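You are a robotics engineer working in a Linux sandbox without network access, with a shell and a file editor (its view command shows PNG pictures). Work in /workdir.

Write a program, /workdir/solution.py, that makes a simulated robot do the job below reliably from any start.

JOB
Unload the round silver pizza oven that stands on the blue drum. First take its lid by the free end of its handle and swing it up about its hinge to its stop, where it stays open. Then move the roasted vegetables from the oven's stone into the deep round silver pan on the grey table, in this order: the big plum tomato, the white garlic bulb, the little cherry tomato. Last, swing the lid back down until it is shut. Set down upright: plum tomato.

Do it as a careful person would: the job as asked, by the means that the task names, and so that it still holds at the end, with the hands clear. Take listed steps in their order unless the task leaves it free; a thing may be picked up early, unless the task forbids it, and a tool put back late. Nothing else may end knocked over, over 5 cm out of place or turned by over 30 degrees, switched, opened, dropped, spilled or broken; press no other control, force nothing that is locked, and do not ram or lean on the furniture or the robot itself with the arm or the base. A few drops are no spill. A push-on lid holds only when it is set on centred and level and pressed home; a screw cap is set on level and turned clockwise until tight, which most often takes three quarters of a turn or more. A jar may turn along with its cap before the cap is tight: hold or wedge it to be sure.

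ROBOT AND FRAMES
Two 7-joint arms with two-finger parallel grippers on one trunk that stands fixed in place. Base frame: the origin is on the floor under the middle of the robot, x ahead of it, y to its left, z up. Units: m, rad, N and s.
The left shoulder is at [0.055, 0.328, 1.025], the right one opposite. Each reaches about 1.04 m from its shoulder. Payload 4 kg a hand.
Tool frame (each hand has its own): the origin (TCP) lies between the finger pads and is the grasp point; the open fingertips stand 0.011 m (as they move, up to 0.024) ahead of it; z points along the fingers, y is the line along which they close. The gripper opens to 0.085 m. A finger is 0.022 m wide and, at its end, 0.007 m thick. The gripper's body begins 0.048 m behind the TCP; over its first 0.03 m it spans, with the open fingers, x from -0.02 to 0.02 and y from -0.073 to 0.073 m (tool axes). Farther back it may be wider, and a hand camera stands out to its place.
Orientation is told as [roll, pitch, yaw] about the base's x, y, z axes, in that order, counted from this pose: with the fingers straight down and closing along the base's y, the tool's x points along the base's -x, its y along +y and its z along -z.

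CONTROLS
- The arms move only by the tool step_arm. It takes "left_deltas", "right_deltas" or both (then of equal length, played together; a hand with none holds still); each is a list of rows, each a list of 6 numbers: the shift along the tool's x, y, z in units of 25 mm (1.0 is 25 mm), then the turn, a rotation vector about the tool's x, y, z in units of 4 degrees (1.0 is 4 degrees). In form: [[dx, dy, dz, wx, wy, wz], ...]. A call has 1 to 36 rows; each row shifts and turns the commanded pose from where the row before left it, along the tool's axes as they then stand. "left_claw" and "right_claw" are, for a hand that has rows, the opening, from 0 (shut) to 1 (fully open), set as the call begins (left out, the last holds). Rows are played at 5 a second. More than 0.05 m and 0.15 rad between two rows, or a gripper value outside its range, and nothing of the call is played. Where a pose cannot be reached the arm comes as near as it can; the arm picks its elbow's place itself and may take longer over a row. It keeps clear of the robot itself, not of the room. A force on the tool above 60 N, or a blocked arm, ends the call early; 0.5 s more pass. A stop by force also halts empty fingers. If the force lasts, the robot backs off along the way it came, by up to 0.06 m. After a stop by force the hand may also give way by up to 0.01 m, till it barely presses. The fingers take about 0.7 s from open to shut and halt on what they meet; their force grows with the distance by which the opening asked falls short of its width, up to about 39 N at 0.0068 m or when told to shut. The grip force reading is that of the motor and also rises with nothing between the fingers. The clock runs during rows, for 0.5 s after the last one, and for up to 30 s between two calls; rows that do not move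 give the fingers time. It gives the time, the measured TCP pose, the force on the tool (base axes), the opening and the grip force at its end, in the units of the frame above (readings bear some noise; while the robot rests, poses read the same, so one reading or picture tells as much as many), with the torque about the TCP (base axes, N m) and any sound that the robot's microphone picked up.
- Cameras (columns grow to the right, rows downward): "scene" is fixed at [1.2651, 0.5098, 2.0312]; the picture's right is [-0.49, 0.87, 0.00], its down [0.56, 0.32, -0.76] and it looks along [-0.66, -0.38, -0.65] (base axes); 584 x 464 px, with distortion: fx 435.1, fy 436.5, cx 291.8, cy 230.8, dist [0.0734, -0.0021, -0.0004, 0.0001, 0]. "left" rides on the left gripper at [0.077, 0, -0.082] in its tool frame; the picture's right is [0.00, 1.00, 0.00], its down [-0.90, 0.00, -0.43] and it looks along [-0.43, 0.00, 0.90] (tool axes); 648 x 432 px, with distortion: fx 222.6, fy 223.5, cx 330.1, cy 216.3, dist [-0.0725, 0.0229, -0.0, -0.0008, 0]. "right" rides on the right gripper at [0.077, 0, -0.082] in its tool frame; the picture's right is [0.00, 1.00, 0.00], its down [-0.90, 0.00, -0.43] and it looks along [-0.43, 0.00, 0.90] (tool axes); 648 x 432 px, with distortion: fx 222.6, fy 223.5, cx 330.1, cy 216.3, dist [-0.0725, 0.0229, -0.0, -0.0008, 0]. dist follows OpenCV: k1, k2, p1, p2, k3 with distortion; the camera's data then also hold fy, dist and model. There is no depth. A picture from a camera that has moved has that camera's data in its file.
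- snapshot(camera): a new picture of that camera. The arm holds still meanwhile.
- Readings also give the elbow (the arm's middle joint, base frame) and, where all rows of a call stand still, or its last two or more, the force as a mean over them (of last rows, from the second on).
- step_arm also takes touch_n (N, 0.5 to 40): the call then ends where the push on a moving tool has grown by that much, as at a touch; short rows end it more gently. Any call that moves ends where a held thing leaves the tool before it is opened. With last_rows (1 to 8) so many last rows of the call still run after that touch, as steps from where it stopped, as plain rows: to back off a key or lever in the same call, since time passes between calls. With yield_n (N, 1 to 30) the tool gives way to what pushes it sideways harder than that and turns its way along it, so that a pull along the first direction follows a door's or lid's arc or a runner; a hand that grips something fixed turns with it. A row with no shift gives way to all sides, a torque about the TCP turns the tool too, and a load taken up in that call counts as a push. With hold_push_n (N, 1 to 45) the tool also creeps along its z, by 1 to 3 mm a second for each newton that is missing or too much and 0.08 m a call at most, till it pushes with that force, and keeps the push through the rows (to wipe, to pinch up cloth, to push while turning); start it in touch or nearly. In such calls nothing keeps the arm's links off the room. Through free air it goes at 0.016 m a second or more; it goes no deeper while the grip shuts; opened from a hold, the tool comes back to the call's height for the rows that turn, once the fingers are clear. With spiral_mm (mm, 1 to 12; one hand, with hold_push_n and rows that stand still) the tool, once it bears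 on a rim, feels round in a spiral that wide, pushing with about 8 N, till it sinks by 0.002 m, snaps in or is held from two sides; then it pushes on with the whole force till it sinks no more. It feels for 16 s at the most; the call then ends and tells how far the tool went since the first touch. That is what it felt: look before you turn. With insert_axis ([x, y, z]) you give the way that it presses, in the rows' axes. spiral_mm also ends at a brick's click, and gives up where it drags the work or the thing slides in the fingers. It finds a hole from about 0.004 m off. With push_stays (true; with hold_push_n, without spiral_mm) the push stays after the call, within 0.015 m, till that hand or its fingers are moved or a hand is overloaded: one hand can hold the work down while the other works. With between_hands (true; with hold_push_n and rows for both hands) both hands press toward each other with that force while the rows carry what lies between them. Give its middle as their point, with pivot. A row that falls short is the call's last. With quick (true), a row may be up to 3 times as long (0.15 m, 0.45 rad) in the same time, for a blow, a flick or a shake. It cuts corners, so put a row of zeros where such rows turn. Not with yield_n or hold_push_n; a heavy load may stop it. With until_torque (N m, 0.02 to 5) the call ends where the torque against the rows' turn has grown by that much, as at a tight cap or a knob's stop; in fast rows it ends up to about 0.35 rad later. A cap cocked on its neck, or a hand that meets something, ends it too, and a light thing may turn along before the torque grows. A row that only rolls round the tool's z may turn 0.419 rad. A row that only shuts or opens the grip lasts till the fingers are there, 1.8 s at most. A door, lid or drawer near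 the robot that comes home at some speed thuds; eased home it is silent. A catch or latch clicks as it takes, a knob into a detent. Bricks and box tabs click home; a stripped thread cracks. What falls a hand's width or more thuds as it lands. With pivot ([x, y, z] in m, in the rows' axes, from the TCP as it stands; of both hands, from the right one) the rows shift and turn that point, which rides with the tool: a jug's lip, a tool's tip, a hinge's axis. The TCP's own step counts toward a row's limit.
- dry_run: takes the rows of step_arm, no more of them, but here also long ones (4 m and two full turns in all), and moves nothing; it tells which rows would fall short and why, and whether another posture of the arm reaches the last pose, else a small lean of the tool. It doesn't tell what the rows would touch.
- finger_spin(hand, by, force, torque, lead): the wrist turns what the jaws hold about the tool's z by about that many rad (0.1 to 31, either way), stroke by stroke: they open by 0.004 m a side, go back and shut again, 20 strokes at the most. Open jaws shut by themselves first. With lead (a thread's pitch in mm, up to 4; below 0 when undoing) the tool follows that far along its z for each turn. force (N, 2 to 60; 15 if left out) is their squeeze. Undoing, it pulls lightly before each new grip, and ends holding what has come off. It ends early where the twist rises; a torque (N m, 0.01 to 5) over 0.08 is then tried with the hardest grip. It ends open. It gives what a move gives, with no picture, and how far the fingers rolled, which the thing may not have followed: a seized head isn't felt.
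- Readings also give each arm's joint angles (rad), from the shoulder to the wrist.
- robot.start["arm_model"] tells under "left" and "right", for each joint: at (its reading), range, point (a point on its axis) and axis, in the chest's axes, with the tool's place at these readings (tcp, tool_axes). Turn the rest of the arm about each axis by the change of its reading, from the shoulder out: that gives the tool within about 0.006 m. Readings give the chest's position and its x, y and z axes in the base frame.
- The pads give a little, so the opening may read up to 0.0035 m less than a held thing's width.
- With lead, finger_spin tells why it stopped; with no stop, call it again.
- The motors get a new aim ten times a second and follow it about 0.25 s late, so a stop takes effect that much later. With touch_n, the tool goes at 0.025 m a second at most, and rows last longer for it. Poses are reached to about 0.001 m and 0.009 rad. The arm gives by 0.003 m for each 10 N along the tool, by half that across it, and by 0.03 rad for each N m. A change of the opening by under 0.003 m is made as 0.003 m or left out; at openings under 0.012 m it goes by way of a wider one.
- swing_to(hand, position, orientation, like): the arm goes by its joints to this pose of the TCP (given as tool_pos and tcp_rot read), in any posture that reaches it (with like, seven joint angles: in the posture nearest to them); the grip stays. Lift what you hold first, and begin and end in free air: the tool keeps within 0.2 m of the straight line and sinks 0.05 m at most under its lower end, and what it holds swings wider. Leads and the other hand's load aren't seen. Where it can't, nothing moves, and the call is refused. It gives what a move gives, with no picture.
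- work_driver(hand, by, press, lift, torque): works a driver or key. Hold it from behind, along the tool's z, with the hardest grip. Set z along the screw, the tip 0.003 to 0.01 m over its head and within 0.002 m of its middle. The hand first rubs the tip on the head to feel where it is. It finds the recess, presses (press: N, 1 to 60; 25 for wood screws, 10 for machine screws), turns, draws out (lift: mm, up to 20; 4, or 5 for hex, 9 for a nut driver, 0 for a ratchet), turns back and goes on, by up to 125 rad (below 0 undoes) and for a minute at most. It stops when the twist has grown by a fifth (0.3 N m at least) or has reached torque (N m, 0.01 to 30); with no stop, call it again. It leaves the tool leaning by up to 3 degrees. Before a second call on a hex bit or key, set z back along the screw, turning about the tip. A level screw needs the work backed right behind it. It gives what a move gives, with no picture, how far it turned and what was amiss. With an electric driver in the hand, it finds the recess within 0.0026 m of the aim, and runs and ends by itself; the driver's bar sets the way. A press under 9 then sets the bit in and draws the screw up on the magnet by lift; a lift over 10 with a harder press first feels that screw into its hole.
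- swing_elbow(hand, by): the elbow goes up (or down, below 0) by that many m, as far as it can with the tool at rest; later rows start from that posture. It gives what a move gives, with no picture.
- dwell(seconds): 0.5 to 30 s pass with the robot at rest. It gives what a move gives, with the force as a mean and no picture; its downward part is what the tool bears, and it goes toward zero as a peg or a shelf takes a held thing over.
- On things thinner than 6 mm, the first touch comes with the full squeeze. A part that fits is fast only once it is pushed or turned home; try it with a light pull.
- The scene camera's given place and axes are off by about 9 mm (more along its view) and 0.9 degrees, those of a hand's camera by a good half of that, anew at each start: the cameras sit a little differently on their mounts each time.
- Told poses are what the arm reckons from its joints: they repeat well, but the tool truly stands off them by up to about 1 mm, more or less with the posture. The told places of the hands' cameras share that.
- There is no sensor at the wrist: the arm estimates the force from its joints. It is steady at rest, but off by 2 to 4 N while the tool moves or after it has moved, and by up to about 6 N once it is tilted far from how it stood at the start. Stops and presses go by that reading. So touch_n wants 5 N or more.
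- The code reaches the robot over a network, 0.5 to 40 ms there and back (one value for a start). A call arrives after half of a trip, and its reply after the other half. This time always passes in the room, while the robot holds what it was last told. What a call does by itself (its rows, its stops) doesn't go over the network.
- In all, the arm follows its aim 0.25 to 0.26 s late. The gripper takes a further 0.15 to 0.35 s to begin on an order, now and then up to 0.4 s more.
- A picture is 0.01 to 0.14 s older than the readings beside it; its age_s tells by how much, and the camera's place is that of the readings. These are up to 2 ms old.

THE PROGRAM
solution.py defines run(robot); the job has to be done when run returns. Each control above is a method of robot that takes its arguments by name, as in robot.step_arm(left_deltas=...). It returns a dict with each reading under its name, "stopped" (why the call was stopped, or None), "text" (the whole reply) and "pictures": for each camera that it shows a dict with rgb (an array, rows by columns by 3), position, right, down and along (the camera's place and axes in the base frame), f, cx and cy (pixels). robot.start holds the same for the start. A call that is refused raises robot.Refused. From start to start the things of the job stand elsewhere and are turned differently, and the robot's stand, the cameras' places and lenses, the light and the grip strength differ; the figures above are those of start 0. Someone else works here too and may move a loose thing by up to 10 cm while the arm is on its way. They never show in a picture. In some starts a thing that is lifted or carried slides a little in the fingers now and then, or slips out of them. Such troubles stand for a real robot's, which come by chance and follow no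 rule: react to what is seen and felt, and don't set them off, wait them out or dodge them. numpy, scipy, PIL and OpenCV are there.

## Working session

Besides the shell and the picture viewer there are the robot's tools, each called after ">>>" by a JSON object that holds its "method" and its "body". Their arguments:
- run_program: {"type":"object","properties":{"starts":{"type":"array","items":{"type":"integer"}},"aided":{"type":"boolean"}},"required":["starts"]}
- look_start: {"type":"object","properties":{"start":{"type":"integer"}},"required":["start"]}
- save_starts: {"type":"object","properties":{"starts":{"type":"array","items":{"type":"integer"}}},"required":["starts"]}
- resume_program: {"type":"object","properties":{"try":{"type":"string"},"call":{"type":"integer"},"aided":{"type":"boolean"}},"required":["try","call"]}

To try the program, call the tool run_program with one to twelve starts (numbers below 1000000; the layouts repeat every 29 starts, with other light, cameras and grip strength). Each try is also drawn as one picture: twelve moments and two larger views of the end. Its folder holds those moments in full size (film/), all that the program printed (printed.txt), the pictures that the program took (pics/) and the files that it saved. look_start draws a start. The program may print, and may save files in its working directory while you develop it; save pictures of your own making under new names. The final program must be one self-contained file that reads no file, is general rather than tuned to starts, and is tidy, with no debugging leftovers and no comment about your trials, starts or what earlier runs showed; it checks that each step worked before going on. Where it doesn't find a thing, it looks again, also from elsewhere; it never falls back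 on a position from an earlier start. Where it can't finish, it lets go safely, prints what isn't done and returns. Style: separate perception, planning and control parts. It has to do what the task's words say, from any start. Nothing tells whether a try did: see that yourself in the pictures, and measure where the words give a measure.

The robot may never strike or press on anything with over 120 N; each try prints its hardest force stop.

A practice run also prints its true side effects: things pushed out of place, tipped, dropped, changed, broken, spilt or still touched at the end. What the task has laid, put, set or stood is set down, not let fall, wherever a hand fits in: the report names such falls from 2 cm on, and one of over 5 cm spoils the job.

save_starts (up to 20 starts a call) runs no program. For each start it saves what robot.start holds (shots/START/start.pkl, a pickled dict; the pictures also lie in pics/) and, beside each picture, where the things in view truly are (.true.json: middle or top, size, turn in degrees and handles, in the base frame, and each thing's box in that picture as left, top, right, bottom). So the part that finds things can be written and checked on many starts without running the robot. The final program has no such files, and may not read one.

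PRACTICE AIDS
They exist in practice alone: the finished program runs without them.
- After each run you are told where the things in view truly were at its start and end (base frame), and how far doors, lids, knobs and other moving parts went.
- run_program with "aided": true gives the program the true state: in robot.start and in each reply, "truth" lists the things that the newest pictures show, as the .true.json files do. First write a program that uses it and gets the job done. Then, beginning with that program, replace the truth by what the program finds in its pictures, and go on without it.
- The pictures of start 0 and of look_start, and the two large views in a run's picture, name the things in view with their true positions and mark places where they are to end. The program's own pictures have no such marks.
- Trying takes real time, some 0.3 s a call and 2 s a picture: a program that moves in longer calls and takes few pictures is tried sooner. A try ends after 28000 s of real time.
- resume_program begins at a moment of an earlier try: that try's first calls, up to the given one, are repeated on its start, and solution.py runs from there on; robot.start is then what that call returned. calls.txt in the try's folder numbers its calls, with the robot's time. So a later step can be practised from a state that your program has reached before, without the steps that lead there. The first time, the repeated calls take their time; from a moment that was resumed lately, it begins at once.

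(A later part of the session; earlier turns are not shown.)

```bash
cd /workdir; cat dev/p4_ctrl.py
```

```text
# ======================================================================================
# Control
# ======================================================================================

SIDES = ("left", "right")
TOOL_DOWN = np.diag([-1.0, 1.0, -1.0])
ROW_SHIFT, ROW_TURN, MOST_ROWS = 0.025, np.radians(4.0), 36
LEAST_GRIP, FIRM_GRIP = 0.7, 2.2    # N: more than empty fingers read, and enough to carry a vegetable
SIGHT_ERROR = 0.004         # so much of a held thing's seeming slide is put down to the camera


class Trouble(Exception):
    """A step did not work out."""


def other_side(side):
    return SIDES[side == SIDES[0]]


class Rig:
    """The robot's controls and readings, in terms of poses."""

    def __init__(self, robot):
        self.robot = robot
        self.reading = dict(robot.start)
        self.arms = {side: Arm(robot.start, side) for side in SIDES}
        self.aims = {side: self.pose(side) for side in SIDES}
        self.finger_views = {side: [View(robot.start["pictures"][side])] for side in SIDES}
        self.mounts = {side: calibrate_mount(self.finger_views[side]) for side in SIDES}

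    def pose(self, side):
        return (np.array(self.reading[f"{side}_tool_pos"]),
                Rotation.from_euler("xyz", self.reading[f"{side}_tcp_rot"]).as_matrix() @ TOOL_DOWN)

    def joints(self, side):
        return np.array(self.reading[f"{side}_joint angles"])

    def gap(self, side):
        return self.reading[f"{side}_finger_gap"]

    def grip_force(self, side):
        return self.reading[f"{side}_grasp_force"]

    def holds(self, side):
        """Whether the fingers press on something."""
        return self.grip_force(side) > LEAST_GRIP and self.gap(side) > 0.01

    def force(self, side):
        return np.array(self.reading[f"{side}_contact_force"])

    def call(self, control, **arguments):
        """Run a control; returns why it was stopped, if it was."""
        try:
            self.reading.update(getattr(self.robot, control)(**arguments))
        except self.robot.Refused as refusal:
            raise Trouble(f"the robot refused {control}: {refusal}") from refusal
        return self.reading["stopped"]

    def scene_view(self):
        self.call("snapshot", camera="scene")
        return View(self.reading["pictures"]["scene"])

    def view(self, side):
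        """A hand camera's view; the first few with open fingers also tell how the camera is mounted."""
        self.call("snapshot", camera=side)
        view = View(self.reading["pictures"][side], self.gap(side))
        if view.gap > FULL_GAP - 0.0005 and len(self.finger_views[side]) < 3:
            self.finger_views[side].append(view)
            self.mounts[side] = calibrate_mount(self.finger_views[side])
        return view.on_hand(self.mounts[side])

    def play(self, side, poses, step=0.03, angle=0.09, loaded=False, **options):
        """Move the tool straight through the poses; returns why it was stopped, if it was.

        A `loaded` tool stands off its commanded pose, so the rows then start from that one.
        """
        here, rows = self.aims[side] if loaded else self.pose(side), []
        for goal in poses:
            for pose in glide(here, goal, step, angle):
                rows.append([*((pose[0] - here[0]) @ here[1] / ROW_SHIFT).tolist(),
                             *(rotation_between(here[1], pose[1]) @ here[1] / ROW_TURN).tolist()])
                here = pose
        self.aims[side] = here
        for first in range(0, len(rows), MOST_ROWS):
            stopped = self.call("step_arm", **{f"{side}_deltas": rows[first:first + MOST_ROWS]}, **options)
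            if stopped:
                self.aims[side] = self.pose(side)
                return stopped
        return None

    def move(self, side, poses, **options):
        """Move through free air and make sure of having arrived."""
        stopped = self.play(side, poses, **options)
        miss = np.linalg.norm(self.pose(side)[0] - poses[-1][0])
        if stopped or miss > 0.012:
            raise Trouble(f"the {side} hand stayed {miss:.3f} m short of its goal ({stopped or 'out of reach'})")

    def set_gap(self, side, gap):
        """Open or shut the fingers and give them time; returns the opening they came to."""
        self.call("step_arm", **{f"{side}_deltas": [[0.0] * 6] * 3,
                                 f"{side}_claw": float(np.clip(gap / FULL_GAP, 0.0, 1.0))})
        for _ in range(4):
            before = self.gap(side)
            if abs(before - gap) < 0.0007:
                break
            self.call("dwell", seconds=0.5)
            if abs(self.gap(side) - before) < 0.0005:
                break
        return self.gap(side)

    def swing(self, side, joints):
        """Go to a posture by the joints; returns whether the robot did so."""
        position, axes, _, _ = self.arms[side].forward(joints[None])
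        angles = Rotation.from_matrix(axes[0] @ TOOL_DOWN).as_euler("xyz")
        try:
            return not self.call("swing_to", hand=side, position=position[0].tolist(),
                                 orientation=angles.tolist(), like=joints.tolist())
        except Trouble:
            return False


class Job:
    """The steps of the job, each with its checks and its further attempts."""

    def __init__(self, robot):
        self.rig = Rig(robot)
        self.random = np.random.default_rng(0)
        self.world = None
        self.resting = set()
        self.barred = {side: [] for side in SIDES}      # postures that the robot did not get to
        self.way_back = []                              # poses that lead a held thing back to its rest
        self.handled, self.placed = set(), set()        # vegetables once gripped, and those then set down

    # ---- getting the arms about ----

    def planner(self, side, alone=False):
        rig, other = self.rig, other_side(side)
        idle = None if alone else rig.arms[other].centres(rig.joints(other)[None], rig.gap(other))[0]
        return Planner(rig.arms[side], rig.joints(side), idle, self.barred[side], self.random)

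    def make_room(self, side):
        """Draw the hand out of a tight place by short straight moves."""
        for _ in range(3):
            planner, gap = self.planner(side), self.rig.gap(side)
            if planner.arm_clearances(planner.joints[None], gap, self.world)[0, ON_HAND].min() > 0.012:
                return
            pose = planner.back_off(self.world, self.rig.pose(side), gap)
            if pose is None:
                return
            self.rig.play(side, [pose], step=0.015)

    def travel(self, plan):
        """Bring the arm to where the plan begins; returns whether it can go on from there."""
        side = plan.side
        self.resting.discard(side)
        for _ in range(6):
            self.make_room(side)
            planner = self.planner(side)
            way = planner.route(self.world, plan.joints, 0.04) or planner.route(self.world, plan.joints, 0.02)
            if way is None:
                return False
            as_planned = all(self.swing_towards(side, joints) for joints in way[1:])
            if self.planner(side).can_begin(plan):
                return True
            if as_planned:
                break
        return False

    def swing_towards(self, side, goal):
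        """Go to a posture in hops; returns whether the arm kept to them."""
        while True:
            hop = self.planner(side).hop(goal)
            if not self.rig.swing(side, hop):
                self.barred[side].append(hop)
                return False
            if np.abs(self.rig.joints(side) - hop).max() > 0.12:
                return False
            if np.allclose(hop, goal):
                return True

    def rest(self, side):
        if side in self.resting:
            return
        for _ in range(3):
            if any(self.travel(plan) for plan in self.planner(side).rest(self.world)[:2]):
                self.resting.add(side)
                return
        raise Trouble(f"the {side} arm finds no way to a resting place")

    def begin(self, design, purpose, sole=True):
        """Choose the better arm for a motion and bring it to the motion's start; returns the plan.

        design(planner) gives the plans. For a `sole` motion the other arm goes to rest first.
        """
        for _ in range(5):
            plans = []
            for side in SIDES:
                in_the_way = other_side(side) not in self.resting
                plans += [replace(plan, cost=plan.cost + 0.5 * in_the_way)
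                          for plan in design(self.planner(side, alone=sole and in_the_way))]
            plans.sort(key=lambda plan: plan.cost)
            if plans and sole and other_side(plans[0].side) not in self.resting:
                side = plans[0].side
                self.rest(other_side(side))
                plans = design(self.planner(side))
            for plan in plans[:2]:
                if self.travel(plan):
                    if abs(self.rig.gap(plan.side) - plan.stages[0].gap) > 0.002:
                        self.rig.set_gap(plan.side, plan.stages[0].gap)
                    return plan
        raise Trouble(f"no arm finds a way {purpose}")

    def let_go(self):
        """Lead whatever is held back to where it rested, open the fingers and draw back."""
        rig = self.rig
        for side in SIDES:
            if rig.holds(side) and self.way_back:
                rig.play(side, self.way_back[:-1], step=0.015, angle=0.06)
                rig.play(side, self.way_back[-1:], step=0.005, angle=0.06)
            if rig.gap(side) < 0.058:
                rig.set_gap(side, min(rig.gap(side) + 0.035, FULL_GAP))
                rig.play(side, [backed(rig.pose(side), STAND_OFF)], step=0.015)
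        self.way_back = []

    # ---- finding things ----

    def look_at(self, target, distances, rises, facing=None):
        """A hand camera's view of the target; `facing` is the side to see it from at best."""
        plan = self.begin(lambda planner: planner.look(self.world, target, distances, rises, facing),
                          "to have a look", sole=False)
        return self.rig.view(plan.side)

    def locate_oven(self):
        """Spot the oven in the scene camera's picture, and make sure of it from near by."""
        for _ in range(2):
            for _, guess in spot_oven(self.rig.scene_view())[:3]:
                self.world, views = World(guess, doubt=0.045), []
                for angle in (0.0, 0.8, -0.8):
                    views.append(self.look_at(guess.point([0.27, -0.08, 1.1]), (0.35, 0.5), (0.5, 1.2),
                                              turn(UP, angle) @ guess.front))
                    oven = find_shut_oven(views[-2:], guess)
                    if oven is not None:
                        self.world = World(oven)
                        return
        raise Trouble("the oven is not to be seen")

    def locate_pan(self):
        world = self.world
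        for attempt in range(4):
            facing = heading(2.0 * attempt) if attempt else None
            view = self.look_at(world.table_middle(), (0.35, 0.55), (0.7, 1.5), facing)
            pan = find_pan(view, world.oven, world.table_middle(), 0.3)
            if pan is not None:
                world.move_pan(pan)
                return
        raise Trouble("the pan is not to be seen")

    def survey(self, view, held=None, lost=None):
        """Bring the places of the pan and the vegetables up to date; returns the vegetables that the view showed.

        Each is looked for on the ground where it was last, and one that is `lost` on every ground.
        """
        world, seen = self.world, {}
        pan = find_pan(view, world.oven, world.pan, 0.13)
        if pan is not None:
            world.move_pan(pan)
        for ground in world.grounds():
            kinds = [kind for kind in VEGETABLES
                     if kind is not held and kind not in seen and (kind is lost or world.lay_on(kind, ground))]
            seen.update(find_vegetables(view, world.oven, ground, kinds))
        world.vegetables.update(seen)
        return seen

    def locate(self, kind):
        """Look for a vegetable where it was last, and then from several sides wherever it may have got to."""
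        world = self.world
        stone, pan, table = (ground.middle for ground in world.grounds())
        last = world.vegetables.pop(kind).centre if kind in world.vegetables else stone
        handled = kind in self.handled
        targets = [last, pan if handled else stone, stone] + [pan, stone, table] * 3
        for attempt, target in enumerate(targets):
            facing = heading(2.4 * attempt) if attempt > handled else None
            with suppress(Trouble):
                view = self.look_at(target, (0.3, 0.45), (0.7, 1.5), facing)
                if kind in self.survey(view, lost=kind if handled or attempt > 2 else None):
                    return
        raise Trouble(f"the {kind.name} is not to be seen")

    # ---- the lid ----

    def swing_lid(self, end):
        """Bring the lid to one end of its way."""
        for attempt in range(4):
            try:
                views = [self.rig.view(self.work_handle(end, 9.0 + 9.0 * attempt))]
            except Trouble as trouble:
                print(f"Trying the lid again: {trouble}")
                self.let_go()
                views = [self.rig.view(side) for side in SIDES]
            self.locate_lid(views)
            if abs(self.world.lid_angle - end) < LID_TOLERANCE:
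                self.world.lid_angle = end
                return
        raise Trouble("the lid does not go to its end")

    def locate_lid(self, views):
        """See how far the lid stands open, in these views or else in new ones."""
        world = self.world
        for angle in (world.lid_angle, 0.0, LID_STOP, None):
            found = find_lid_angle(views, world.oven, world.lid_angle)
            if found is not None:
                world.lid_angle = found
                return
            if angle is not None:
                handle = world.oven.lid_point(HANDLE_END, angle)
                views = [self.look_at(handle, (0.3, 0.5), (-0.2, 1.0), world.oven.front)]
        raise Trouble("the lid is not to be seen")

    def work_handle(self, end, firmness):
        """Take the handle, swing the lid, let go and draw back; returns the hand that did it."""
        rig, world = self.rig, self.world
        plan = self.begin(lambda planner: planner.swing_lid(world, end), "to swing the lid")
        side = plan.side
        shift = find_handle_shift(rig.view(side), world.oven, world.lid_angle)
        poses = [(position + shift, axes) for position, axes in plan.poses]
        rig.move(side, poses[:1])
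        rig.move(side, poses[1:2], step=0.005, touch_n=15)
        if abs(rig.set_gap(side, 0.0) - 2 * HANDLE_RADIUS) > 0.005:
            raise Trouble("the fingers missed the handle")
        self.follow_arc(side, poses[1:-1], end, firmness)
        self.way_back = []
        rig.set_gap(side, HANDLE_GAP)
        rig.move(side, [backed(rig.pose(side), STAND_OFF)], step=0.02)
        return side

    def follow_arc(self, side, poses, end, firmness):
        """Lead the held handle along its arc, giving way sideways, till it bears on the end with `firmness` N."""
        rig, oven = self.rig, self.world.oven
        sense = 1.0 if end > 0 else -1.0
        held = (oven.lid_point(HANDLE_GRIP, end) - poses[-1][0]) @ poses[-1][1]
        give = np.zeros(3)

        def advance(pose, step):
            nonlocal give
            stopped = rig.play(side, [(pose[0] + give, pose[1])], step=step, angle=0.06, loaded=True)
            if rig.gap(side) < 2 * HANDLE_RADIUS - 0.006:
                raise Trouble("the handle slipped out of the fingers")
            (position, axes), force = rig.pose(side), rig.force(side)
            self.world.lid_angle = float(np.clip(oven.lid_angle(position + axes @ held, HANDLE_GRIP), 0.0, LID_STOP))
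            onward = sense * unit(np.cross(oven.hinge_axis, position - oven.hinge))
            sideways = force - onward * (force @ onward)
            give = give + 0.0002 * unit(sideways) * max(np.linalg.norm(sideways) - 6.0, 0.0)
            return stopped, -force @ onward

        def short_of_end(distance):
            angle = -sense * distance / np.linalg.norm((HANDLE_GRIP - HINGE)[::2])
            return oven.swung(poses[-1][0], angle), turn(oven.hinge_axis, angle) @ poses[-1][1]

        running = 0.0
        for pose in poses[1:-1] + [short_of_end(0.025)]:
            self.way_back.insert(0, rig.pose(side))
            stopped, running = advance(pose, 0.017)
            if stopped and advance(pose, 0.006)[0]:
                raise Trouble("the lid does not move on")
        for distance in np.arange(0.02, -0.051, -0.005):
            before = rig.pose(side)[0]
            stopped, push = advance(short_of_end(distance), 0.003)
            if stopped or (np.linalg.norm(rig.pose(side)[0] - before) < 0.001 and push > max(running, 0.0) + firmness):
                break
        rig.play(side, [rig.pose(side)], step=0.005, loaded=True)

    # ---- the vegetables ----

    def settled(self, kind):
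        thing = self.world.vegetables.get(kind)
        return (thing is not None and kind in self.placed and self.world.in_pan(thing)
                and not (kind.upright and thing.lean() > np.radians(20.0)))

    def deliver(self, kind):
        """Bring one vegetable into the pan, from wherever it lies or comes to lie."""
        if self.world.pan is None:
            self.locate_pan()
        if kind not in self.world.vegetables:
            self.locate(kind)
        for _ in range(8):
            if self.settled(kind):
                return
            try:
                self.set_down(self.pick_up(kind), kind)
            except Trouble as trouble:
                print(f"Trying the {kind.name} again: {trouble}")
                self.let_go()
                self.locate(kind)
        if not self.settled(kind):
            raise Trouble(f"the {kind.name} does not get into the pan")

    def pick_up(self, kind):
        """Take the vegetable and lift it; returns the plan that this began."""
        rig, world = self.rig, self.world
        for _ in range(4):
            planned = world.vegetables[kind]
            plan = self.begin(lambda planner: planner.transfer(world, planned), f"to the {kind.name}")
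            if kind not in self.survey(rig.view(plan.side)):
                raise Trouble("it is not where it was")
            shift = world.vegetables[kind].centre - planned.centre
            if np.linalg.norm(shift) < 0.012:
                break
        else:
            raise Trouble("it does not stay in one place")
        side = plan.side
        hover, grip, lifted = ((position + shift, axes) for position, axes in plan.poses[:3])
        rig.move(side, [hover, backed(grip, 0.045)], step=0.02)
        rig.move(side, [grip], step=0.005, touch_n=8)
        self.survey(rig.view(side))
        if np.linalg.norm(world.vegetables[kind].centre - planned.centre - shift) > 0.007:
            rig.move(side, [hover], step=0.015)
            raise Trouble("it does not lie between the fingers")
        self.handled.add(kind)
        self.placed.discard(kind)
        self.way_back = [(grip[0] + 0.015 * UP, grip[1]), grip]
        rig.set_gap(side, kind.grip)
        if rig.grip_force(side) < FIRM_GRIP:
            rig.set_gap(side, kind.opening)
            rig.set_gap(side, kind.grip - 0.0025)
        self.check_hold(side)
        rig.move(side, [lifted], step=0.015)
        self.way_back.insert(0, lifted)
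        self.check_hold(side)
        return plan

    def check_hold(self, side):
        if not self.rig.holds(side):
            raise Trouble("it is not between the fingers")

    def set_down(self, plan, kind):
        """Carry the held vegetable over the pan, lower it onto the pan's floor and let it go."""
        rig, world, side = self.rig, self.world, plan.side
        over = plan.poses[3]
        held = world.vegetables[kind]
        offset = (held.centre - self.way_back[-1][0]) @ self.way_back[-1][1]
        rig.move(side, [over], step=0.03, angle=0.08)
        self.way_back.insert(0, over)
        for _ in range(4):
            held = self.inspect(side, kind, offset)
            pan = world.pan
            plans = self.planner(side).set_down(world, held, rig.pose(side))
            if not plans:
                raise Trouble("there is no way down into the pan")
            _, over, down, _ = plans[0].poses
            rig.move(side, [over, (down[0] + 0.025 * UP, down[1])], step=0.025)
            held = self.inspect(side, kind, offset)
            if flat_distance(world.pan, pan) < PAN_PLAY:
                break
            rig.move(side, [over], step=0.025)
        else:
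            raise Trouble("the pan does not stay in one place")
        position, axes = rig.pose(side)
        drop = min(held.centre[2] - kind.waist - PAN_FLOOR - 0.001, position[2] - down[0][2] + 0.002)
        rig.play(side, [(position - drop * UP, axes)], step=0.004, touch_n=5)
        self.check_hold(side)
        self.way_back = []
        rig.set_gap(side, kind.opening)
        self.placed.add(kind)
        world.vegetables[kind] = Vegetable(kind, level(held.centre, PAN_FLOOR + kind.waist))
        rig.move(side, [backed(rig.pose(side), STAND_OFF)], step=0.015)
        if kind not in self.survey(rig.view(side)):
            self.locate(kind)

    def inspect(self, side, kind, offset):
        """Look at the held vegetable and at the pan under it; returns the vegetable."""
        self.check_hold(side)
        view, pose = self.rig.view(side), self.rig.pose(side)
        held = find_held(view, kind, pose, offset)
        self.survey(view.without(body_outline(kind, held.centre, view.position, 1.2)), held=kind)
        slide = held.centre - pose[0] - pose[1] @ offset
        return replace(held, centre=held.centre - unit(slide) * min(np.linalg.norm(slide), SIGHT_ERROR))

    def check_pan(self):
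        """Look the pan over, and set right whatever is not as it should be."""
        seen = self.survey(self.look_at(self.world.pan, (0.28, 0.42), (0.9, 1.5)))
        for kind in VEGETABLES:
            if kind not in seen:
                self.locate(kind)
            self.deliver(kind)

    # ---- the whole job ----

    def open_oven(self):
        self.locate_oven()
        self.swing_lid(LID_STOP)

    def clear_hands(self):
        for side in SIDES:
            self.rest(side)

    def attempt(self, what, step, *arguments):
        """Do one step; if it fails, let go safely and tell so. Returns whether it is done."""
        try:
            step(*arguments)
            return True
        except Trouble as trouble:
            print(f"Not done: {what} ({trouble}).")
        with suppress(Trouble):
            self.let_go()
        return False

    def run(self):
        if not self.attempt("opening the oven, and all that comes after it", self.open_oven):
            return
        done = [self.attempt(f"moving the {kind.name} into the pan", self.deliver, kind) for kind in VEGETABLES]
        done.append(all(done) and self.attempt("the last check of the pan", self.check_pan))
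        done.append(self.attempt("shutting the lid", self.swing_lid, 0.0))
        done.append(self.attempt("bringing the hands to rest", self.clear_hands))
        if all(done):
            print("Done: the vegetables are in the pan and the lid is shut.")


def run(robot):
    Job(robot).run()
```

```bash
cd /workdir; cat dev/p1_model.py; grep -n "^def \|^class " dev/p2_percep.py
```

```text
"""Unload the pizza oven: open its lid, move three vegetables to the pan, shut the lid.

The file has four parts: the shapes of the things, perception, planning and control.
Lengths are in metres and angles in radians; poses are in the robot's base frame.
"""
import copy
from contextlib import suppress
from dataclasses import dataclass, field, replace
from functools import reduce

import cv2
import numpy as np
from scipy.optimize import least_squares
from scipy.spatial.transform import Rotation

# ======================================================================================
# Shapes of the things
# ======================================================================================

UP = np.array([0.0, 0.0, 1.0])

# The oven, in its own frame: origin on the floor under its axis, x to its front, z up.
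HINGE = np.array([-0.269, 0.0, 1.073])
LID_STOP, LID_TOLERANCE = np.radians(58.0), np.radians(1.5)
LID_RADIUS = 0.252
LID_SHOULDER_RADIUS, LID_SHOULDER_HEIGHT, LID_ROUNDING = 0.206, 1.173, 0.046
LID_TOP = LID_SHOULDER_HEIGHT + LID_ROUNDING
LID_RIM_RADIUS, LID_RIM_HEIGHT = 0.268, 1.075
LID_VENTS = np.array([[-0.112, -0.115, LID_TOP], [-0.150, -0.048, LID_TOP], [-0.167, 0.027, LID_TOP]])
HANDLE_ROOT = np.array([0.2787, -0.136, 1.0405])
HANDLE_END = np.array([0.3604, -0.136, 1.020])
HANDLE_RADIUS = 0.0135
BODY_RADIUS = 0.226
LABEL_HEIGHT, LABEL_HALF_HEIGHT, LABEL_HALF_ANGLE = 0.935, 0.034, 0.312
STONE_RADIUS, STONE_HEIGHT = 0.205, 1.044
FLANGE_INNER, FLANGE_OUTER, FLANGE_HEIGHT = 0.221, 0.246, 1.068

PAN_RADIUS, PAN_RIM_HEIGHT = 0.178, 0.936
PAN_FLOOR_RADIUS, PAN_FLOOR = 0.164, 0.909
TABLE_HEIGHT = 0.905

# The furniture round the oven as keep-out shapes, in a frame that has the oven's origin and
# runs along the walls. Boxes are (low corner, high corner), posts are (x, y, radius, top).
ROOM_TURN = np.radians(-127.0)
ROOM_BOXES = np.array([
    [[-0.17, 0.27, 0.0], [0.35, 1.10, TABLE_HEIGHT]],    # grey table
    [[-0.11, 0.67, 0.0], [0.19, 1.09, 1.24]],            # slicer
    [[0.35, -0.50, 0.0], [0.575, 1.60, 1.05]],           # counter
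    [[0.36, 0.21, 0.0], [0.50, 0.95, 1.095]],            # flat things on the counter
    [[0.495, 0.585, 0.0], [0.565, 0.815, 1.117]],        # roll of bags
    [[0.36, 0.95, 0.0], [0.62, 1.60, 1.25]],             # tub and crate
    [[-3.0, -1.00, 0.0], [3.0, -0.43, 3.0]],             # wall
    [[0.35, -0.50, 0.0], [0.55, -0.41, 3.0]],            # post in the wall
    [[-3.0, -0.50, 0.0], [-1.05, 0.35, 1.45]],           # bench along the wall
])
ROOM_POSTS = np.array([
    [0.468, -0.147, 0.095, 1.29], [0.435, 0.130, 0.05, 1.315],      # tub, stacked jars
    [0.515, 0.300, 0.05, 1.305], [0.510, 0.245, 0.025, 1.28],       # thermos and its handle
    [0.451, 0.386, 0.04, 1.16], [0.0, 0.0, 0.30, 0.88],             # tin, drum
    [-0.925, -0.371, 0.04, 3.0],                                    # pull cord
])
PAN_ZONE = np.array([[-0.30, 0.21, 0.0], [0.33, 0.73, PAN_RIM_HEIGHT]])     # wherever the pan may be

# The robot's own trunk, in the base frame.
TRUNK_BOXES = np.array([
    [[-0.12, -0.44, 0.0], [0.15, 0.44, 0.80]],           # plate under the arms
    [[-0.08, -0.04, 0.0], [0.0, 0.04, 1.50]],            # mast
    [[-0.11, -0.09, 1.46], [0.05, 0.09, 1.60]],          # head
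    [[-2.00, -2.00, 0.0], [-0.40, 2.00, 3.00]],          # the unseen space behind it
])


@dataclass(frozen=True)
class Kind:
    """A kind of vegetable; its body is close to an ellipsoid that rests on its foot."""
    name: str
    red: bool
    radius: float
    half_height: float
    waist: float        # height of the widest part above the foot
    grip: float         # the opening to ask for: it holds firmly, and does not bruise
    upright: bool = False

    @property
    def opening(self):
        """The opening with which the fingers come to it."""
        return min(2 * self.radius + 0.03, 0.085)


PLUM = Kind("plum tomato", True, 0.0235, 0.024, 0.024, 0.0403, upright=True)
GARLIC = Kind("garlic bulb", False, 0.0275, 0.019, 0.017, 0.036)
CHERRY = Kind("cherry tomato", True, 0.0148, 0.0135, 0.0135, 0.0243)
VEGETABLES = (PLUM, GARLIC, CHERRY)
GARLIC_SECTION = np.array([[0.026, 0.002], [0.022, 0.009], [0.017, 0.014], [0.011, 0.018]])    # from its middle


def unit(v):
    v = np.asarray(v, float)
    return v / np.maximum(np.linalg.norm(v, axis=-1, keepdims=True), 1e-12)


def turn(axis, angle):
    """Rotation matrix (or a stack of them) about an axis."""
    vector = unit(axis) * np.asarray(angle, float)[..., None]
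    return Rotation.from_rotvec(vector.reshape(-1, 3)).as_matrix().reshape(vector.shape + (3,))


def frame(z, y):
    """Axes (as columns) with the given z and a y as near as may be to the given one."""
    z = unit(z)
    y = unit(y - z * np.sum(y * z, axis=-1, keepdims=True))
    return np.stack([np.cross(y, z), y, z], axis=-1)


def heading(angle):
    angle = np.asarray(angle, float)
    return np.stack([np.cos(angle), np.sin(angle), np.zeros_like(angle)], axis=-1)


def level(point, height):
    """The point(s) moved to a height."""
    point = np.asarray(point, float)
    return np.concatenate([point[..., :2], np.full(point.shape[:-1] + (1,), height)], axis=-1)


def flat_distance(a, b):
    return np.linalg.norm(np.asarray(a)[..., :2] - np.asarray(b)[..., :2], axis=-1)


class Oven:
    """Where the oven stands and which way it faces."""

    def __init__(self, x, y, yaw):
        self.place = np.array([x, y, yaw], float)
        self.centre = np.array([x, y, 0.0])
        self.axes = turn(UP, yaw)
        self.front = self.axes[:, 0]
        self.hinge_axis = -self.axes[:, 1]
        self.hinge = self.point(HINGE)

    def point(self, local):
        return self.centre + np.asarray(local) @ self.axes.T

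    def swung(self, points, angle):
        """Where points of the shut lid go when it is raised by the angle."""
        return self.hinge + (points - self.hinge) @ turn(self.hinge_axis, angle).T

    def lid_point(self, local, angle):
        return self.swung(self.point(local), angle)

    def lid_angle(self, point, local):
        """The lid's angle that brings its point `local` nearest to `point`."""
        now, shut = point - self.hinge, local - HINGE
        return np.arctan2(now[2], now @ self.front) - np.arctan2(shut[2], shut[0])


@dataclass
class Ground:
    """A level surface within `reach` of its middle; bears(points) tells under which points it lies free."""
    middle: np.ndarray
    reach: float
    bears: object
    clutter: float = 0.0    # by how much a likeness has to be better here to be believed


@dataclass
class Vegetable:
    """A vegetable with the middle of its body and, where it was seen, the way its stem points."""
    kind: Kind
    centre: np.ndarray
    stem: np.ndarray = None

    def lean(self):
        return 0.0 if self.stem is None else np.arccos(np.clip(self.stem[2], -1.0, 1.0))

    def righting(self, most=np.radians(100.0)):
        """The turn towards upright, for a kind that has to stand so."""
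        if not self.kind.upright or self.lean() < np.radians(12.0):
            return np.eye(3)
        return turn(np.cross(self.stem, UP), min(self.lean(), most))
27:class View:
109:def pick(image, pixels):
116:def sample(image, pixels):
122:def normals_of(pixels):
128:def edge_field(view, blur, spread=0.01, faint=0.3):
136:def edge_agreement(edges, pixels):
143:def edge_votes(view, edges, curves):
149:def nearest_edges(view, pixels, normals, reach, signed):
164:def fit_edges(model, guess, spread, reaches, signed=False):
196:def support(counts, least=1):
204:def circle(centre, radius, height, count=120, start=0.0, sweep=2 * np.pi):
209:def near_arc(centre, radius, height, eye, count):
216:def dome_outline(centre, eye, count):
234:def cylinder_outline(start, end, radius, eye, count=24):
250:def handle_outline(oven, angle, eye):
255:def label_outline(oven, scale=1.0):
261:def shut_lid_outline(centre, eye, count=60):
268:def calibrate_mount(views):
294:def colour_maps(view):
302:def best_places(places, scores, apart, count):
312:def floor_grid(middle, reach, step):
317:def lid_scores(view, centres, blur):
335:def facing_scores(view, centre, yaws):
361:def spot_oven(view):
378:def oven_outlines(oven, angle, eye):
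389:def lid_support(counts):
395:def find_shut_oven(views, guess):
412:def find_handle_shift(view, oven, angle):
427:def find_lid_angle(views, oven, expected):
454:def climb(score, starts, axes, steps):
466:def from_above(view, oven, centre, reach, pixel):
477:def find_pan(view, oven, guess, reach):
502:def body_outline(kind, centre, eye, scale=1.0, stem=UP, count=32):
512:def tomato_scorer(view, kind, least):
526:def garlic_scorer(view, kind, least):
556:def scorer_for(view, kind, least):
560:def find_on_ground(above, kind, ground):
571:def with_stem(view, kind, centre):
588:def find_vegetables(view, oven, ground, kinds):
603:def find_held(view, kind, pose, offset):
```

```bash
cd /workdir; cat dev/inject2.py; cat dev/aid.py; cat dev/t14.py dev/t15.py; cat dev/t11.py
```

```text
# ---- development only: stale beliefs, as after someone has moved a thing ----
_stale = set(); _blind = {'pan': False, 'veg': None}
def _false_place(world, kind):
    c = world.vegetables[kind].centre; best = None
    for a in np.arange(0, 6.28, 0.3):
        p = c + 0.08 * heading(a)
        room = min([flat_distance(p, t.centre) for t in world.vegetables.values()])
        if flat_distance(p, world.oven.centre) < 0.15 and room > 0.075:
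            score = -np.linalg.norm(p[:2])
            if best is None or score > best[0]: best = (score, p)
    return c if best is None else best[1]
_pick = Job.pick_up
def _p(self, kind):
    w = self.world
    if kind not in _stale:
        _stale.add(kind)
        if kind is GARLIC:
            w.move_pan(w.pan + 0.09 * w.room_axes() @ np.array([0.6 * np.sign(0.05 - w.in_room(w.pan)[0]), 0.8, 0.0])); _blind['pan'] = True
            print('TROUBLE stale pan', w.pan)
        else:
            p = _false_place(w, kind); print('TROUBLE stale', kind.name, w.vegetables[kind].centre, p)
            w.vegetables[kind] = replace(w.vegetables[kind], centre=p)
            if kind is CHERRY: _blind['veg'] = kind
    return _pick(self, kind)
Job.pick_up = _p
_survey = Job.survey
def _s(self, view, held=None, lost=None):
    if held is not None: _blind['pan'] = False
    if _blind['pan']:
        w = self.world; seen = find_vegetables(view, w.oven, w.grounds()[0], [k for k in VEGETABLES if w.lay_on(k, w.grounds()[0])])
        w.vegetables.update(seen); return seen
    if _blind['veg'] is not None:
        k = _blind['veg']; _blind['veg'] = None; return {k: self.world.vegetables[k]}
    return _survey(self, view, held, lost)
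Job.survey = _s

# ---------------- development only: truth in place of perception, and logging ----------------
import pickle as _pk, time as _tm
np.set_printoptions(precision=3, suppress=True, linewidth=200)
_T = {}; _LOG = []; _N = [0]
_call = Rig.call
def _logged(self, control, **a):
    _N[0] += 1; _j0 = self.joints(a['hand']) if control == 'swing_to' else 0
    try: r = _call(self, control, **a)
    except Trouble as t: print('TROUBLE refused', _N[0], control, _j0, np.array(a.get('like', 0)), t); raise
    R = self.reading
    _T.update({t['name']: t for t in R.get('truth') or []})
    if control == 'snapshot':
        cam = a['camera']
        d = {k: v for k, v in R.items() if k not in ('pictures', 'arm_model')}
        d['picture'] = {k: v for k, v in R['pictures'][cam].items() if k != 'rgb'}; d['camera'] = cam; d['mount'] = getattr(self, 'mounts', {}).get(cam)
        import sys; f = sys._getframe(); names = []
        while f: names.append(f.f_code.co_name); f = f.f_back
        d['stack'] = names; d['n'] = _N[0]; _LOG.append(d); _pk.dump(_LOG, open('views.pkl', 'wb'))
        print(_N[0], 'snap', cam, names[3:6])
    else:
        h = a.get('hand') or next((k.split('_')[0] for k in a if k.endswith('_deltas')), None)
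        if control == 'swing_to': print(_N[0], 'swing', h, 'dev', round(float(np.abs(self.joints(h) - a['like']).max()), 3), 't', R['time'], r or '', *(['from', _j0, 'like', np.array(a['like']), 'got', self.joints(h), 'elbow', np.linalg.norm(np.diff(self.arms[h].centres(np.array([self.joints(h), a['like']]), 0.08), axis=0), axis=-1).max().round(3)] if np.abs(self.joints(h) - a['like']).max() > 0.1 else []))
        elif h: print(_N[0], control, h, len(a[h + '_deltas']), a.get(h + '_claw', ''), 'p', self.pose(h)[0], 'lag', ((self.aims[h][0] - self.pose(h)[0]) * 1000).round(1), 'F', self.force(h), 'gap', self.gap(h), R[h + '_grasp_force'], 'lift %.1f' % self.arms[h].lift(self.joints(h)[None])[0], 't', R['time'], (r or '')[:70], R.get('sound', R.get('sounds', '')), R['text'][:R['text'].find('time')][:300] if np.linalg.norm(self.aims[h][0] - self.pose(h)[0]) > .008 and any(map(any, a[h + '_deltas'])) else '')
    return r
Rig.call = _logged
_begin = Job.begin
def _b(self, design, purpose, sole=True):
    t = _tm.process_time(); p = _begin(self, design, purpose, sole); print('PLAN', p.joints, purpose, p.side, round(p.cost, 2), round(p.ease, 2), 'z', p.poses[0][1][:, 2], f'{_tm.process_time() - t:.1f}s'); return p
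Job.begin = _b
_init = Job.__init__
def _i(self, robot):
    _init(self, robot); _T.update({t['name']: t for t in robot.start.get('truth') or []})
Job.__init__ = _i
def _true_oven():
    l = _T['pizza oven lid']; yaw = np.arctan2(l['axis'][1], l['axis'][0]) + np.pi / 2
    yaw = np.radians(127) + np.round((yaw - np.radians(127)) / (np.pi / 4)) * np.pi / 4
    c = np.array(l['pivot']) + 0.269 * heading(yaw); return Oven(c[0], c[1], yaw)
def _veg(kind):
    t = _T[kind.name]; c = np.array(t['centre'])
    if kind is GARLIC: c[2] -= 0.0255 - kind.waist
    return Vegetable(kind, c)

import builtins as _bi
_F = open('log.txt', 'w')
def print(*a):
    _bi.print(*a, file=_F, flush=True)
    if a and isinstance(a[0], str) and a[0][:3] in ('Try', 'TRO', 'lid', 'Not', 'Don'): _bi.print(*a)

def _spy(name, show):
    f = globals()[name]
    def g(*a):
        DBG[:] = []; DBG2[:] = []; t = _tm.process_time(); r = f(*a)
        try: s = show(r, *a)
        except KeyError as e: s = f'{r} (no truth {e})'
        print('   ', name, s, f'{_tm.process_time() - t:.1f}s'); return r
    globals()[name] = g
def _err(k, c):
    return ((c - _veg(k).centre) * 1000).round(1) if k.name in _T else c
def _lean(k):
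    c = np.array(_T[k.name]['corners']); n = unit(np.cross(c[1] - c[0], c[3] - c[0])); return round(float(np.degrees(np.arccos(abs(n[2])))))
_spy('find_shut_oven', lambda r, *a: f'{r and ((r.place - _true_oven().place) * [1000, 1000, 57.3]).round(1)} {np.round(DBG, 2)} guess {((a[1].place - _true_oven().place) * [1000, 1000, 57.3]).round(1)}')
_spy('find_handle_shift', lambda r, *a: f'{(r * 1000).round(1)} {np.round(DBG, 2)}')
_spy('find_lid_angle', lambda r, *a: f"{r and round(np.degrees(r), 1)} {np.round(DBG, 2)} true {_T['pizza oven lid']['now']}")
_spy('find_pan', lambda r, *a: f"{None if r is None else ((r - _T['deep pizza pan']['centre'])[:2] * 1000).round(1)} {np.round(DBG, 2)} true {_T['deep pizza pan']['centre']}")
_spy('find_vegetables', lambda r, *a: ' | '.join(f"{k.name[:4]} {s:.2f}" + (f" {_err(k, c)}" + (f' lean {np.degrees(r[k].lean()):.0f}/{_lean(k)}' if k.upright else '') if k in r else '') for k, s, c in DBG2) + (f" true {[_T.get(k.name, {}).get('centre') for k in VEGETABLES]}" if DBG2 else ''))
_spy('find_held', lambda r, v, k, pose, off: f"{k.name[:4]} {_err(k, r.centre)} slid {((_veg(k).centre - pose[0] - pose[1] @ off) * 1000).round(1)} {[round(float(x[1]), 2) for x in DBG2]}" + (f' lean {np.degrees(r.lean()):.0f}/{_lean(k)}' if k.upright else ''))
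from rv import *
import sol
rng=np.random.default_rng(0); out=[]
def fit(v,o,guess):
    src=sol.climb; got=[]
    def spy(*a): r=src(*a); got.append(r[1]); return r
    sol.climb=spy; sol.DBG[:]=[]
    try: find_pan(v,o,guess,0.13)
    finally: sol.climb=src
    return (got[0],list(sol.DBG)) if got and got[0] is not None else (None,None)
for r in sorted(glob.glob('/workdir/runs/03[012]*'))[int(sys.argv[1])::2]:
    for s,f,v,k in plain_views(r):
        o=true_oven(layout(s)); pan=level(np.array(truth(layout(s))['deep pizza pan']['centre']),PAN_RIM_HEIGHT)
        if v.position[2]<1.0 or flat_distance(v.position,pan)>0.6: continue
        for mode,guess in (('same',pan),('off',pan+0.1*heading(rng.uniform(0,6.3))),('far',pan+0.26*heading(rng.uniform(0,6.3)))):
            if flat_distance(guess,o.centre)<0.35: continue
            c,e=fit(v,o,guess)
            if c is not None: out.append((s,f,k and k.name,mode,float(flat_distance(c,pan)),float(flat_distance(c,guess)),*map(float,e)))
pickle.dump(out,open(f'/tmp/pan{sys.argv[1]}.pkl','wb'))
import pickle,numpy as np,cv2
D=sum((pickle.load(open(f'/tmp/pan{i}.pkl','rb')) for i in (0,1)),[])
held=np.array([d[2] is not None for d in D]); mode=np.array([d[3] for d in D]); err,off,rim,flo,sh=np.array([d[4:] for d in D]).T
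good=err<0.02
print(len(D),'good',good.sum(),'held same',(held&(mode=='same')).sum(), 'of them good',(held&(mode=='same')&good).sum())
im=np.full((620,1240,3),255,np.uint8)
for k,y in enumerate((rim,0.6*rim+0.4*flo)):
    for t in np.arange(0,1.01,0.1):
        cv2.line(im,(int(20+k*620+t*580),0),(int(20+k*620+t*580),600),(225,225,225)); cv2.line(im,(20+k*620,int(600-t*580)),(600+k*620,int(600-t*580)),(225,225,225))
    for i in np.argsort(~good):
        cv2.circle(im,(int(20+k*620+sh[i]*580),int(600-y[i]*580)),2,((0,160,0) if not held[i] else (255,0,0)) if good[i] else (0,0,255),-1)
cv2.imwrite('/tmp/a.png',im)
old=(sh>0.33)&(rim>0.45)
for name,acc in (('old',old),):
    print(name,'false',(acc&~good).sum(),'miss held same',(~acc&held&(mode=='same')).sum())
for i in np.where(old&~good)[0]: print(D[i][1][-40:],D[i][2:4],np.round(D[i][4:],2))
print('missed'); 
for i in np.where(~old&held&(mode=='same'))[0]: print(D[i][1][-40:],D[i][2:4],np.round(D[i][4:],3))
ev=0.6*rim+0.4*flo; new=(sh>0.15)&(ev>np.maximum(0.36,0.72-1.2*sh))
print('new false',(new&~good).sum(),'miss held',(~new&held&(mode!='far')).sum(),'of',(held&(mode!='far')).sum(),'old miss',(~old&held&(mode!='far')).sum())
print('err added',np.percentile(err[new&~old],[50,90,99,100]).round(4),(new&~old).sum(),'err old',np.percentile(err[old],[50,90,99,100]).round(4),'lost',(old&~new).sum())
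for i in np.where(new&~good)[0]: print(D[i][1][-40:],D[i][2:4],np.round(D[i][4:],3))
import sys
from tt import *
from PIL import Image
plums={int(a.split(':')[0]):[float(x) for x in a.split(':')[1].split(',')]+[0.933] for a in sys.argv[2:]}
ims=[]
for s,c in plums.items():
    r=sorted(glob.glob(f'/workdir/runs/*_start{s}'))[-1]; c=np.array(c); best=None
    for f in sorted(glob.glob(r+'/pics/*.png'))[-7:]:
        if 'scene' in f: continue
        v=View(pic(f[:-4])); d=v.position-c
        if v.shows(c,margin=30) and unit(d)[2]>0.78 and np.linalg.norm(d)<0.55: best=(v,f)
    v,f=best
    a=v.redrawn(c+0.02*UP,0.05,0.0005); im=Image.fromarray(a.rgb.clip(0,255).astype(np.uint8)).resize((200,200))
    from PIL import ImageDraw
    ImageDraw.Draw(im).text((3,3),f'{s} {f.split("/")[-1]} el{np.degrees(np.arcsin(unit(v.position-c)[2])):.0f}',fill='yellow'); ims.append(im)
W=Image.new('RGB',(1200,200*((len(ims)+5)//6)))
for i,im in enumerate(ims): W.paste(im,(200*(i%6),200*(i//6)))
W.save(sys.argv[1])
```

```bash
cd /workdir; sed -n 445,623p dev/p2_percep.py
```

```text
        values, counts = fit_edges(model, [angles[index], *slacks[index, np.argmax(scores[index])]],
                                   [0.003, 0.001, 0.001, 0.001], (3, 2))
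        lid, handle = lid_support(counts)
        fits.append((handle + 0.5 * lid + 0.15 * (abs(values[0] - expected) < LID_TOLERANCE), values[0]))
    evidence, angle = max(fits)
    DBG[:] = evidence,
    return float(np.clip(angle, 0.0, LID_STOP)) if evidence > 0.66 else None


def climb(score, starts, axes, steps):
    """The best-scoring point near any of the starts, found on ever finer grids in the plane of the axes."""
    results = []
    for point in starts:
        for step in steps:
            points = point + floor_grid(np.zeros(3), 3 * step, step) @ axes.T
            scores = score(points)
            point = points[np.argmax(scores)]
        results.append((scores.max(), point))
    return max(results, key=lambda result: result[0], default=(-np.inf, None))


def from_above(view, oven, centre, reach, pixel):
    """The level surroundings of a point, redrawn from above; what the oven covers counts as hidden."""
    above = view.redrawn(centre, reach, pixel)
    if centre[2] < STONE_HEIGHT and view.position[2] > FLANGE_HEIGHT + 0.02:
        return above.without(np.concatenate([circle(oven.centre, FLANGE_OUTER, FLANGE_HEIGHT),
                                             circle(oven.centre, BODY_RADIUS, centre[2])]))
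    return above.without(circle(oven.centre, FLANGE_OUTER, centre[2])) if centre[2] < STONE_HEIGHT else above


# ---- the pan ----

def find_pan(view, oven, guess, reach):
    """The middle of the pan's rim within reach of the guess, or None."""
    if view.position[2] < PAN_RIM_HEIGHT + 0.04:
        return None
    above = from_above(view, oven, level(guess, PAN_RIM_HEIGHT), reach + PAN_RADIUS + 0.02, 0.002)

    def rings(centres):
        return np.stack([circle(centres, PAN_RADIUS, PAN_RIM_HEIGHT, 72),
                         circle(centres, PAN_FLOOR_RADIUS, PAN_FLOOR, 72)], axis=-3)

    def scorer(blur):
        edges = edge_field(above, blur)
        return lambda centres: edge_votes(above, edges, rings(centres))[0].sum(axis=(-1, -2))

    centres = level(floor_grid(guess, reach, 0.006), PAN_RIM_HEIGHT)
    centres = centres[flat_distance(centres, oven.centre) > 0.33]
    starts = [centre for centre, _ in best_places(centres, scorer(1.8)(centres), 0.02, 3)]
    _, centre = climb(scorer(1.0), starts, np.eye(3), (0.002, 0.0007))
    votes, shown = edge_votes(above, edge_field(above, 1.0), rings(centre))
    DBG[:] = *(votes.sum(axis=1) / np.maximum(shown.sum(axis=1), 1)), shown.mean()
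    return centre if shown.mean() > 0.33 and votes[0].sum() > 0.45 * shown[0].sum() else None


# ---- the vegetables ----

def body_outline(kind, centre, eye, scale=1.0, stem=UP, count=32):
    """Where a vegetable's body, made larger by `scale`, stands against what is behind it."""
    body = scale * frame(stem, SLANT) * [kind.radius, kind.radius, kind.half_height]
    sight = (eye - centre) @ np.linalg.inv(body).T
    inverse = 1 / np.maximum(np.linalg.norm(sight, axis=-1, keepdims=True), 1.01)
    ring = circle(np.zeros(3), 1.0, 0.0, count) @ np.swapaxes(frame(sight, SLANT), -1, -2)
    return centre[..., None, :] + (np.sqrt(1 - inverse ** 2)[..., None] * ring
                                   + (inverse ** 2 * sight)[..., None, :]) @ body.T


def tomato_scorer(view, kind, least):
    """Scores centres by a red body that ends at the outline; `least` is the share that must be in view."""
    red = np.clip(7 * np.log(view.smooth[..., 0] / view.smooth[..., 1:].max(axis=2)) - 0.9, 0, 1)
    red = cv2.morphologyEx(red, cv2.MORPH_CLOSE, cv2.getStructuringElement(cv2.MORPH_ELLIPSE, (7, 7)))

    def score(centres):
        rings = [body_outline(kind, centres, view.position, scale) for scale in (0.6, 0.88, 1.12)]
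        core, inner, outer = (sample(red, view.project(ring)) for ring in rings)
        shown = view.shows(rings[2])
        return (np.sum((0.25 * core + 0.75 * inner - outer) * shown, axis=1)
                / np.maximum(shown.sum(axis=1), least * shown.shape[1]))
    return score


def garlic_scorer(view, kind, least):
    """Scores centres by a round, pale body with creases that is tinted otherwise than its ground."""
    light, tone = cv2.GaussianBlur(np.log(view.rgb + 8.0), (0, 0), 0.8), view.smooth.mean(axis=2)
    grey, tint = light.mean(axis=2), light[..., 0] - light[..., 2]
    creases = cv2.morphologyEx(tone, cv2.MORPH_BLACKHAT, np.ones((5, 5)))
    plain = view.hidden == 0
    tinted = np.clip((np.abs(tint - np.median(tint[plain])) - 0.05) / 0.15, 0, 1)
    creased = np.clip((creases - 2 * np.median(creases[plain])) / 0.15, 0, 1)
    red = cv2.dilate(colour_maps(view)[2], np.ones((7, 7)))
    edges = edge_field(view, 2.0, spread=1.0, faint=0.2)
    meridians = circle(np.zeros(3), 1.0, 0.0, 54)[:, None] * GARLIC_SECTION[:, :1] + UP * GARLIC_SECTION[:, 1:]

    def score(centres):
        *rings, outline, near = (body_outline(kind, centres, view.position, scale)
                                 for scale in (0.35, 0.6, 0.85, 1.0, 1.15))
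        seen = view.shows(np.concatenate([*rings, near], axis=1)).mean(axis=1)
        inside, outline, near = (view.project(ring) for ring in (np.concatenate(rings, axis=1), outline, near))

        def contrast(image):
            return sample(image, inside).mean(axis=1) - sample(image, near).mean(axis=1)

        around = np.mean([sample(tone, view.project(centres[:, None] + ring)) for ring in meridians.swapaxes(0, 1)], 0)
        dips = np.minimum(np.roll(around, 2, axis=1), np.roll(around, -2, axis=1)) - around
        return (1.9 * np.clip(dips / 0.1, 0, 1).mean(axis=1) + 0.45 * sample(creased, inside).mean(axis=1)
                + 0.35 * edge_agreement(edges, outline).mean(axis=1)
                + 0.45 * contrast(tinted) + 0.2 * np.clip(contrast(grey), -0.15, 0.25)
                - 2 * pick(red, inside).mean(axis=1) - 2 * np.maximum(least - seen, 0.0))
    return score


def scorer_for(view, kind, least):
    return (tomato_scorer if kind.red else garlic_scorer)(view, kind, least)


def find_on_ground(above, kind, ground):
    """The score and the centre of the likeliest vegetable of a kind on a ground."""
    centres = level(floor_grid(ground.middle, ground.reach, kind.radius / 4), ground.middle[2] + kind.waist)
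    centres = centres[ground.bears(centres) & above.shows(centres)]
    if len(centres) < 20:
        return -np.inf, None
    score = scorer_for(above, kind, 0.9)
    starts = [centre for centre, _ in best_places(centres, score(centres), kind.radius / 2, 6)]
    return climb(score, starts, np.eye(3), (kind.radius / 14, 0.0005))


def with_stem(view, kind, centre):
    """The vegetable at this centre, with the way that its green stalk points if it has to stand upright."""
    if not kind.upright:
        return Vegetable(kind, centre)
    ways = unit(np.random.default_rng(0).normal(size=(6000, 3)))
    skin = centre + kind.half_height * ways
    visible = view.shows(skin) & (np.sum(unit(view.position - skin) * ways, axis=1) > 0.25)
    red, green, blue = pick(view.smooth ** 2, view.project(skin)).T
    leafy = visible & (green > 0.9 * red) & (green > 1.15 * blue)
    DBG[:] = leafy.sum(), np.mean(visible[ways[:, 2] > 0.93])
    if leafy.sum() >= 15:
        return Vegetable(kind, centre, unit(np.median(ways[leafy], axis=0)))
    if unit(view.position - centre)[2] > 0.65 and np.mean(visible[ways[:, 2] > 0.93]) > 0.8:
        return Vegetable(kind, centre, -unit(ways[visible].mean(axis=0)))
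    return Vegetable(kind, centre)


def find_vegetables(view, oven, ground, kinds):
    """Those of these kinds of vegetable that the view shows on a ground."""
    found = {}
    if not kinds or view.position[2] < ground.middle[2] + 0.06:
        return found
    above = from_above(view, oven, ground.middle + 0.02 * UP, ground.reach + 0.04, 0.0012)
    for kind in sorted(kinds, key=lambda kind: (not kind.red, -kind.radius)):
        score, centre = find_on_ground(above, kind, ground)
        DBG2.append((kind, score, centre))
        if score > (0.6 if kind.red else 0.68 + ground.clutter):
            found[kind] = with_stem(view, kind, centre)
            above = above.without(body_outline(kind, centre, view.position, 1.15))
    return found


def find_held(view, kind, pose, offset):
    """The vegetable between the fingers; `offset` is where it is thought to be, in the tool frame."""
    expected = pose[0] + pose[1] @ offset
    close = view.redrawn(expected, 0.07, 0.0012, frame(expected - view.position, view.axes[:, 1]))
    likeness = scorer_for(close, kind, 0.5)

    def score(centres):
        return likeness(centres) - 6 * np.linalg.norm(centres - expected, axis=1)

    between = pose[1][:, [0, 2, 1]]
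    centres = expected + floor_grid(np.zeros(3), 0.021, 0.003) @ between.T
    fit, centre = climb(score, centres[np.argsort(-score(centres))[:3]], between, (0.001, 0.0004))
    if fit < 0.4:
        return with_stem(view, kind, expected)

    def model(shift):
        return [(view, body_outline(kind, centre + between @ shift, view.position, count=96))]

    shift, counts = fit_edges(model, np.zeros(3), [0.003, 0.003, 0.001], (4, 3, 2))
    DBG2.append((kind, support(counts), centre))
    return with_stem(view, kind, centre + between @ shift if support(counts) > 0.6 else centre)
```

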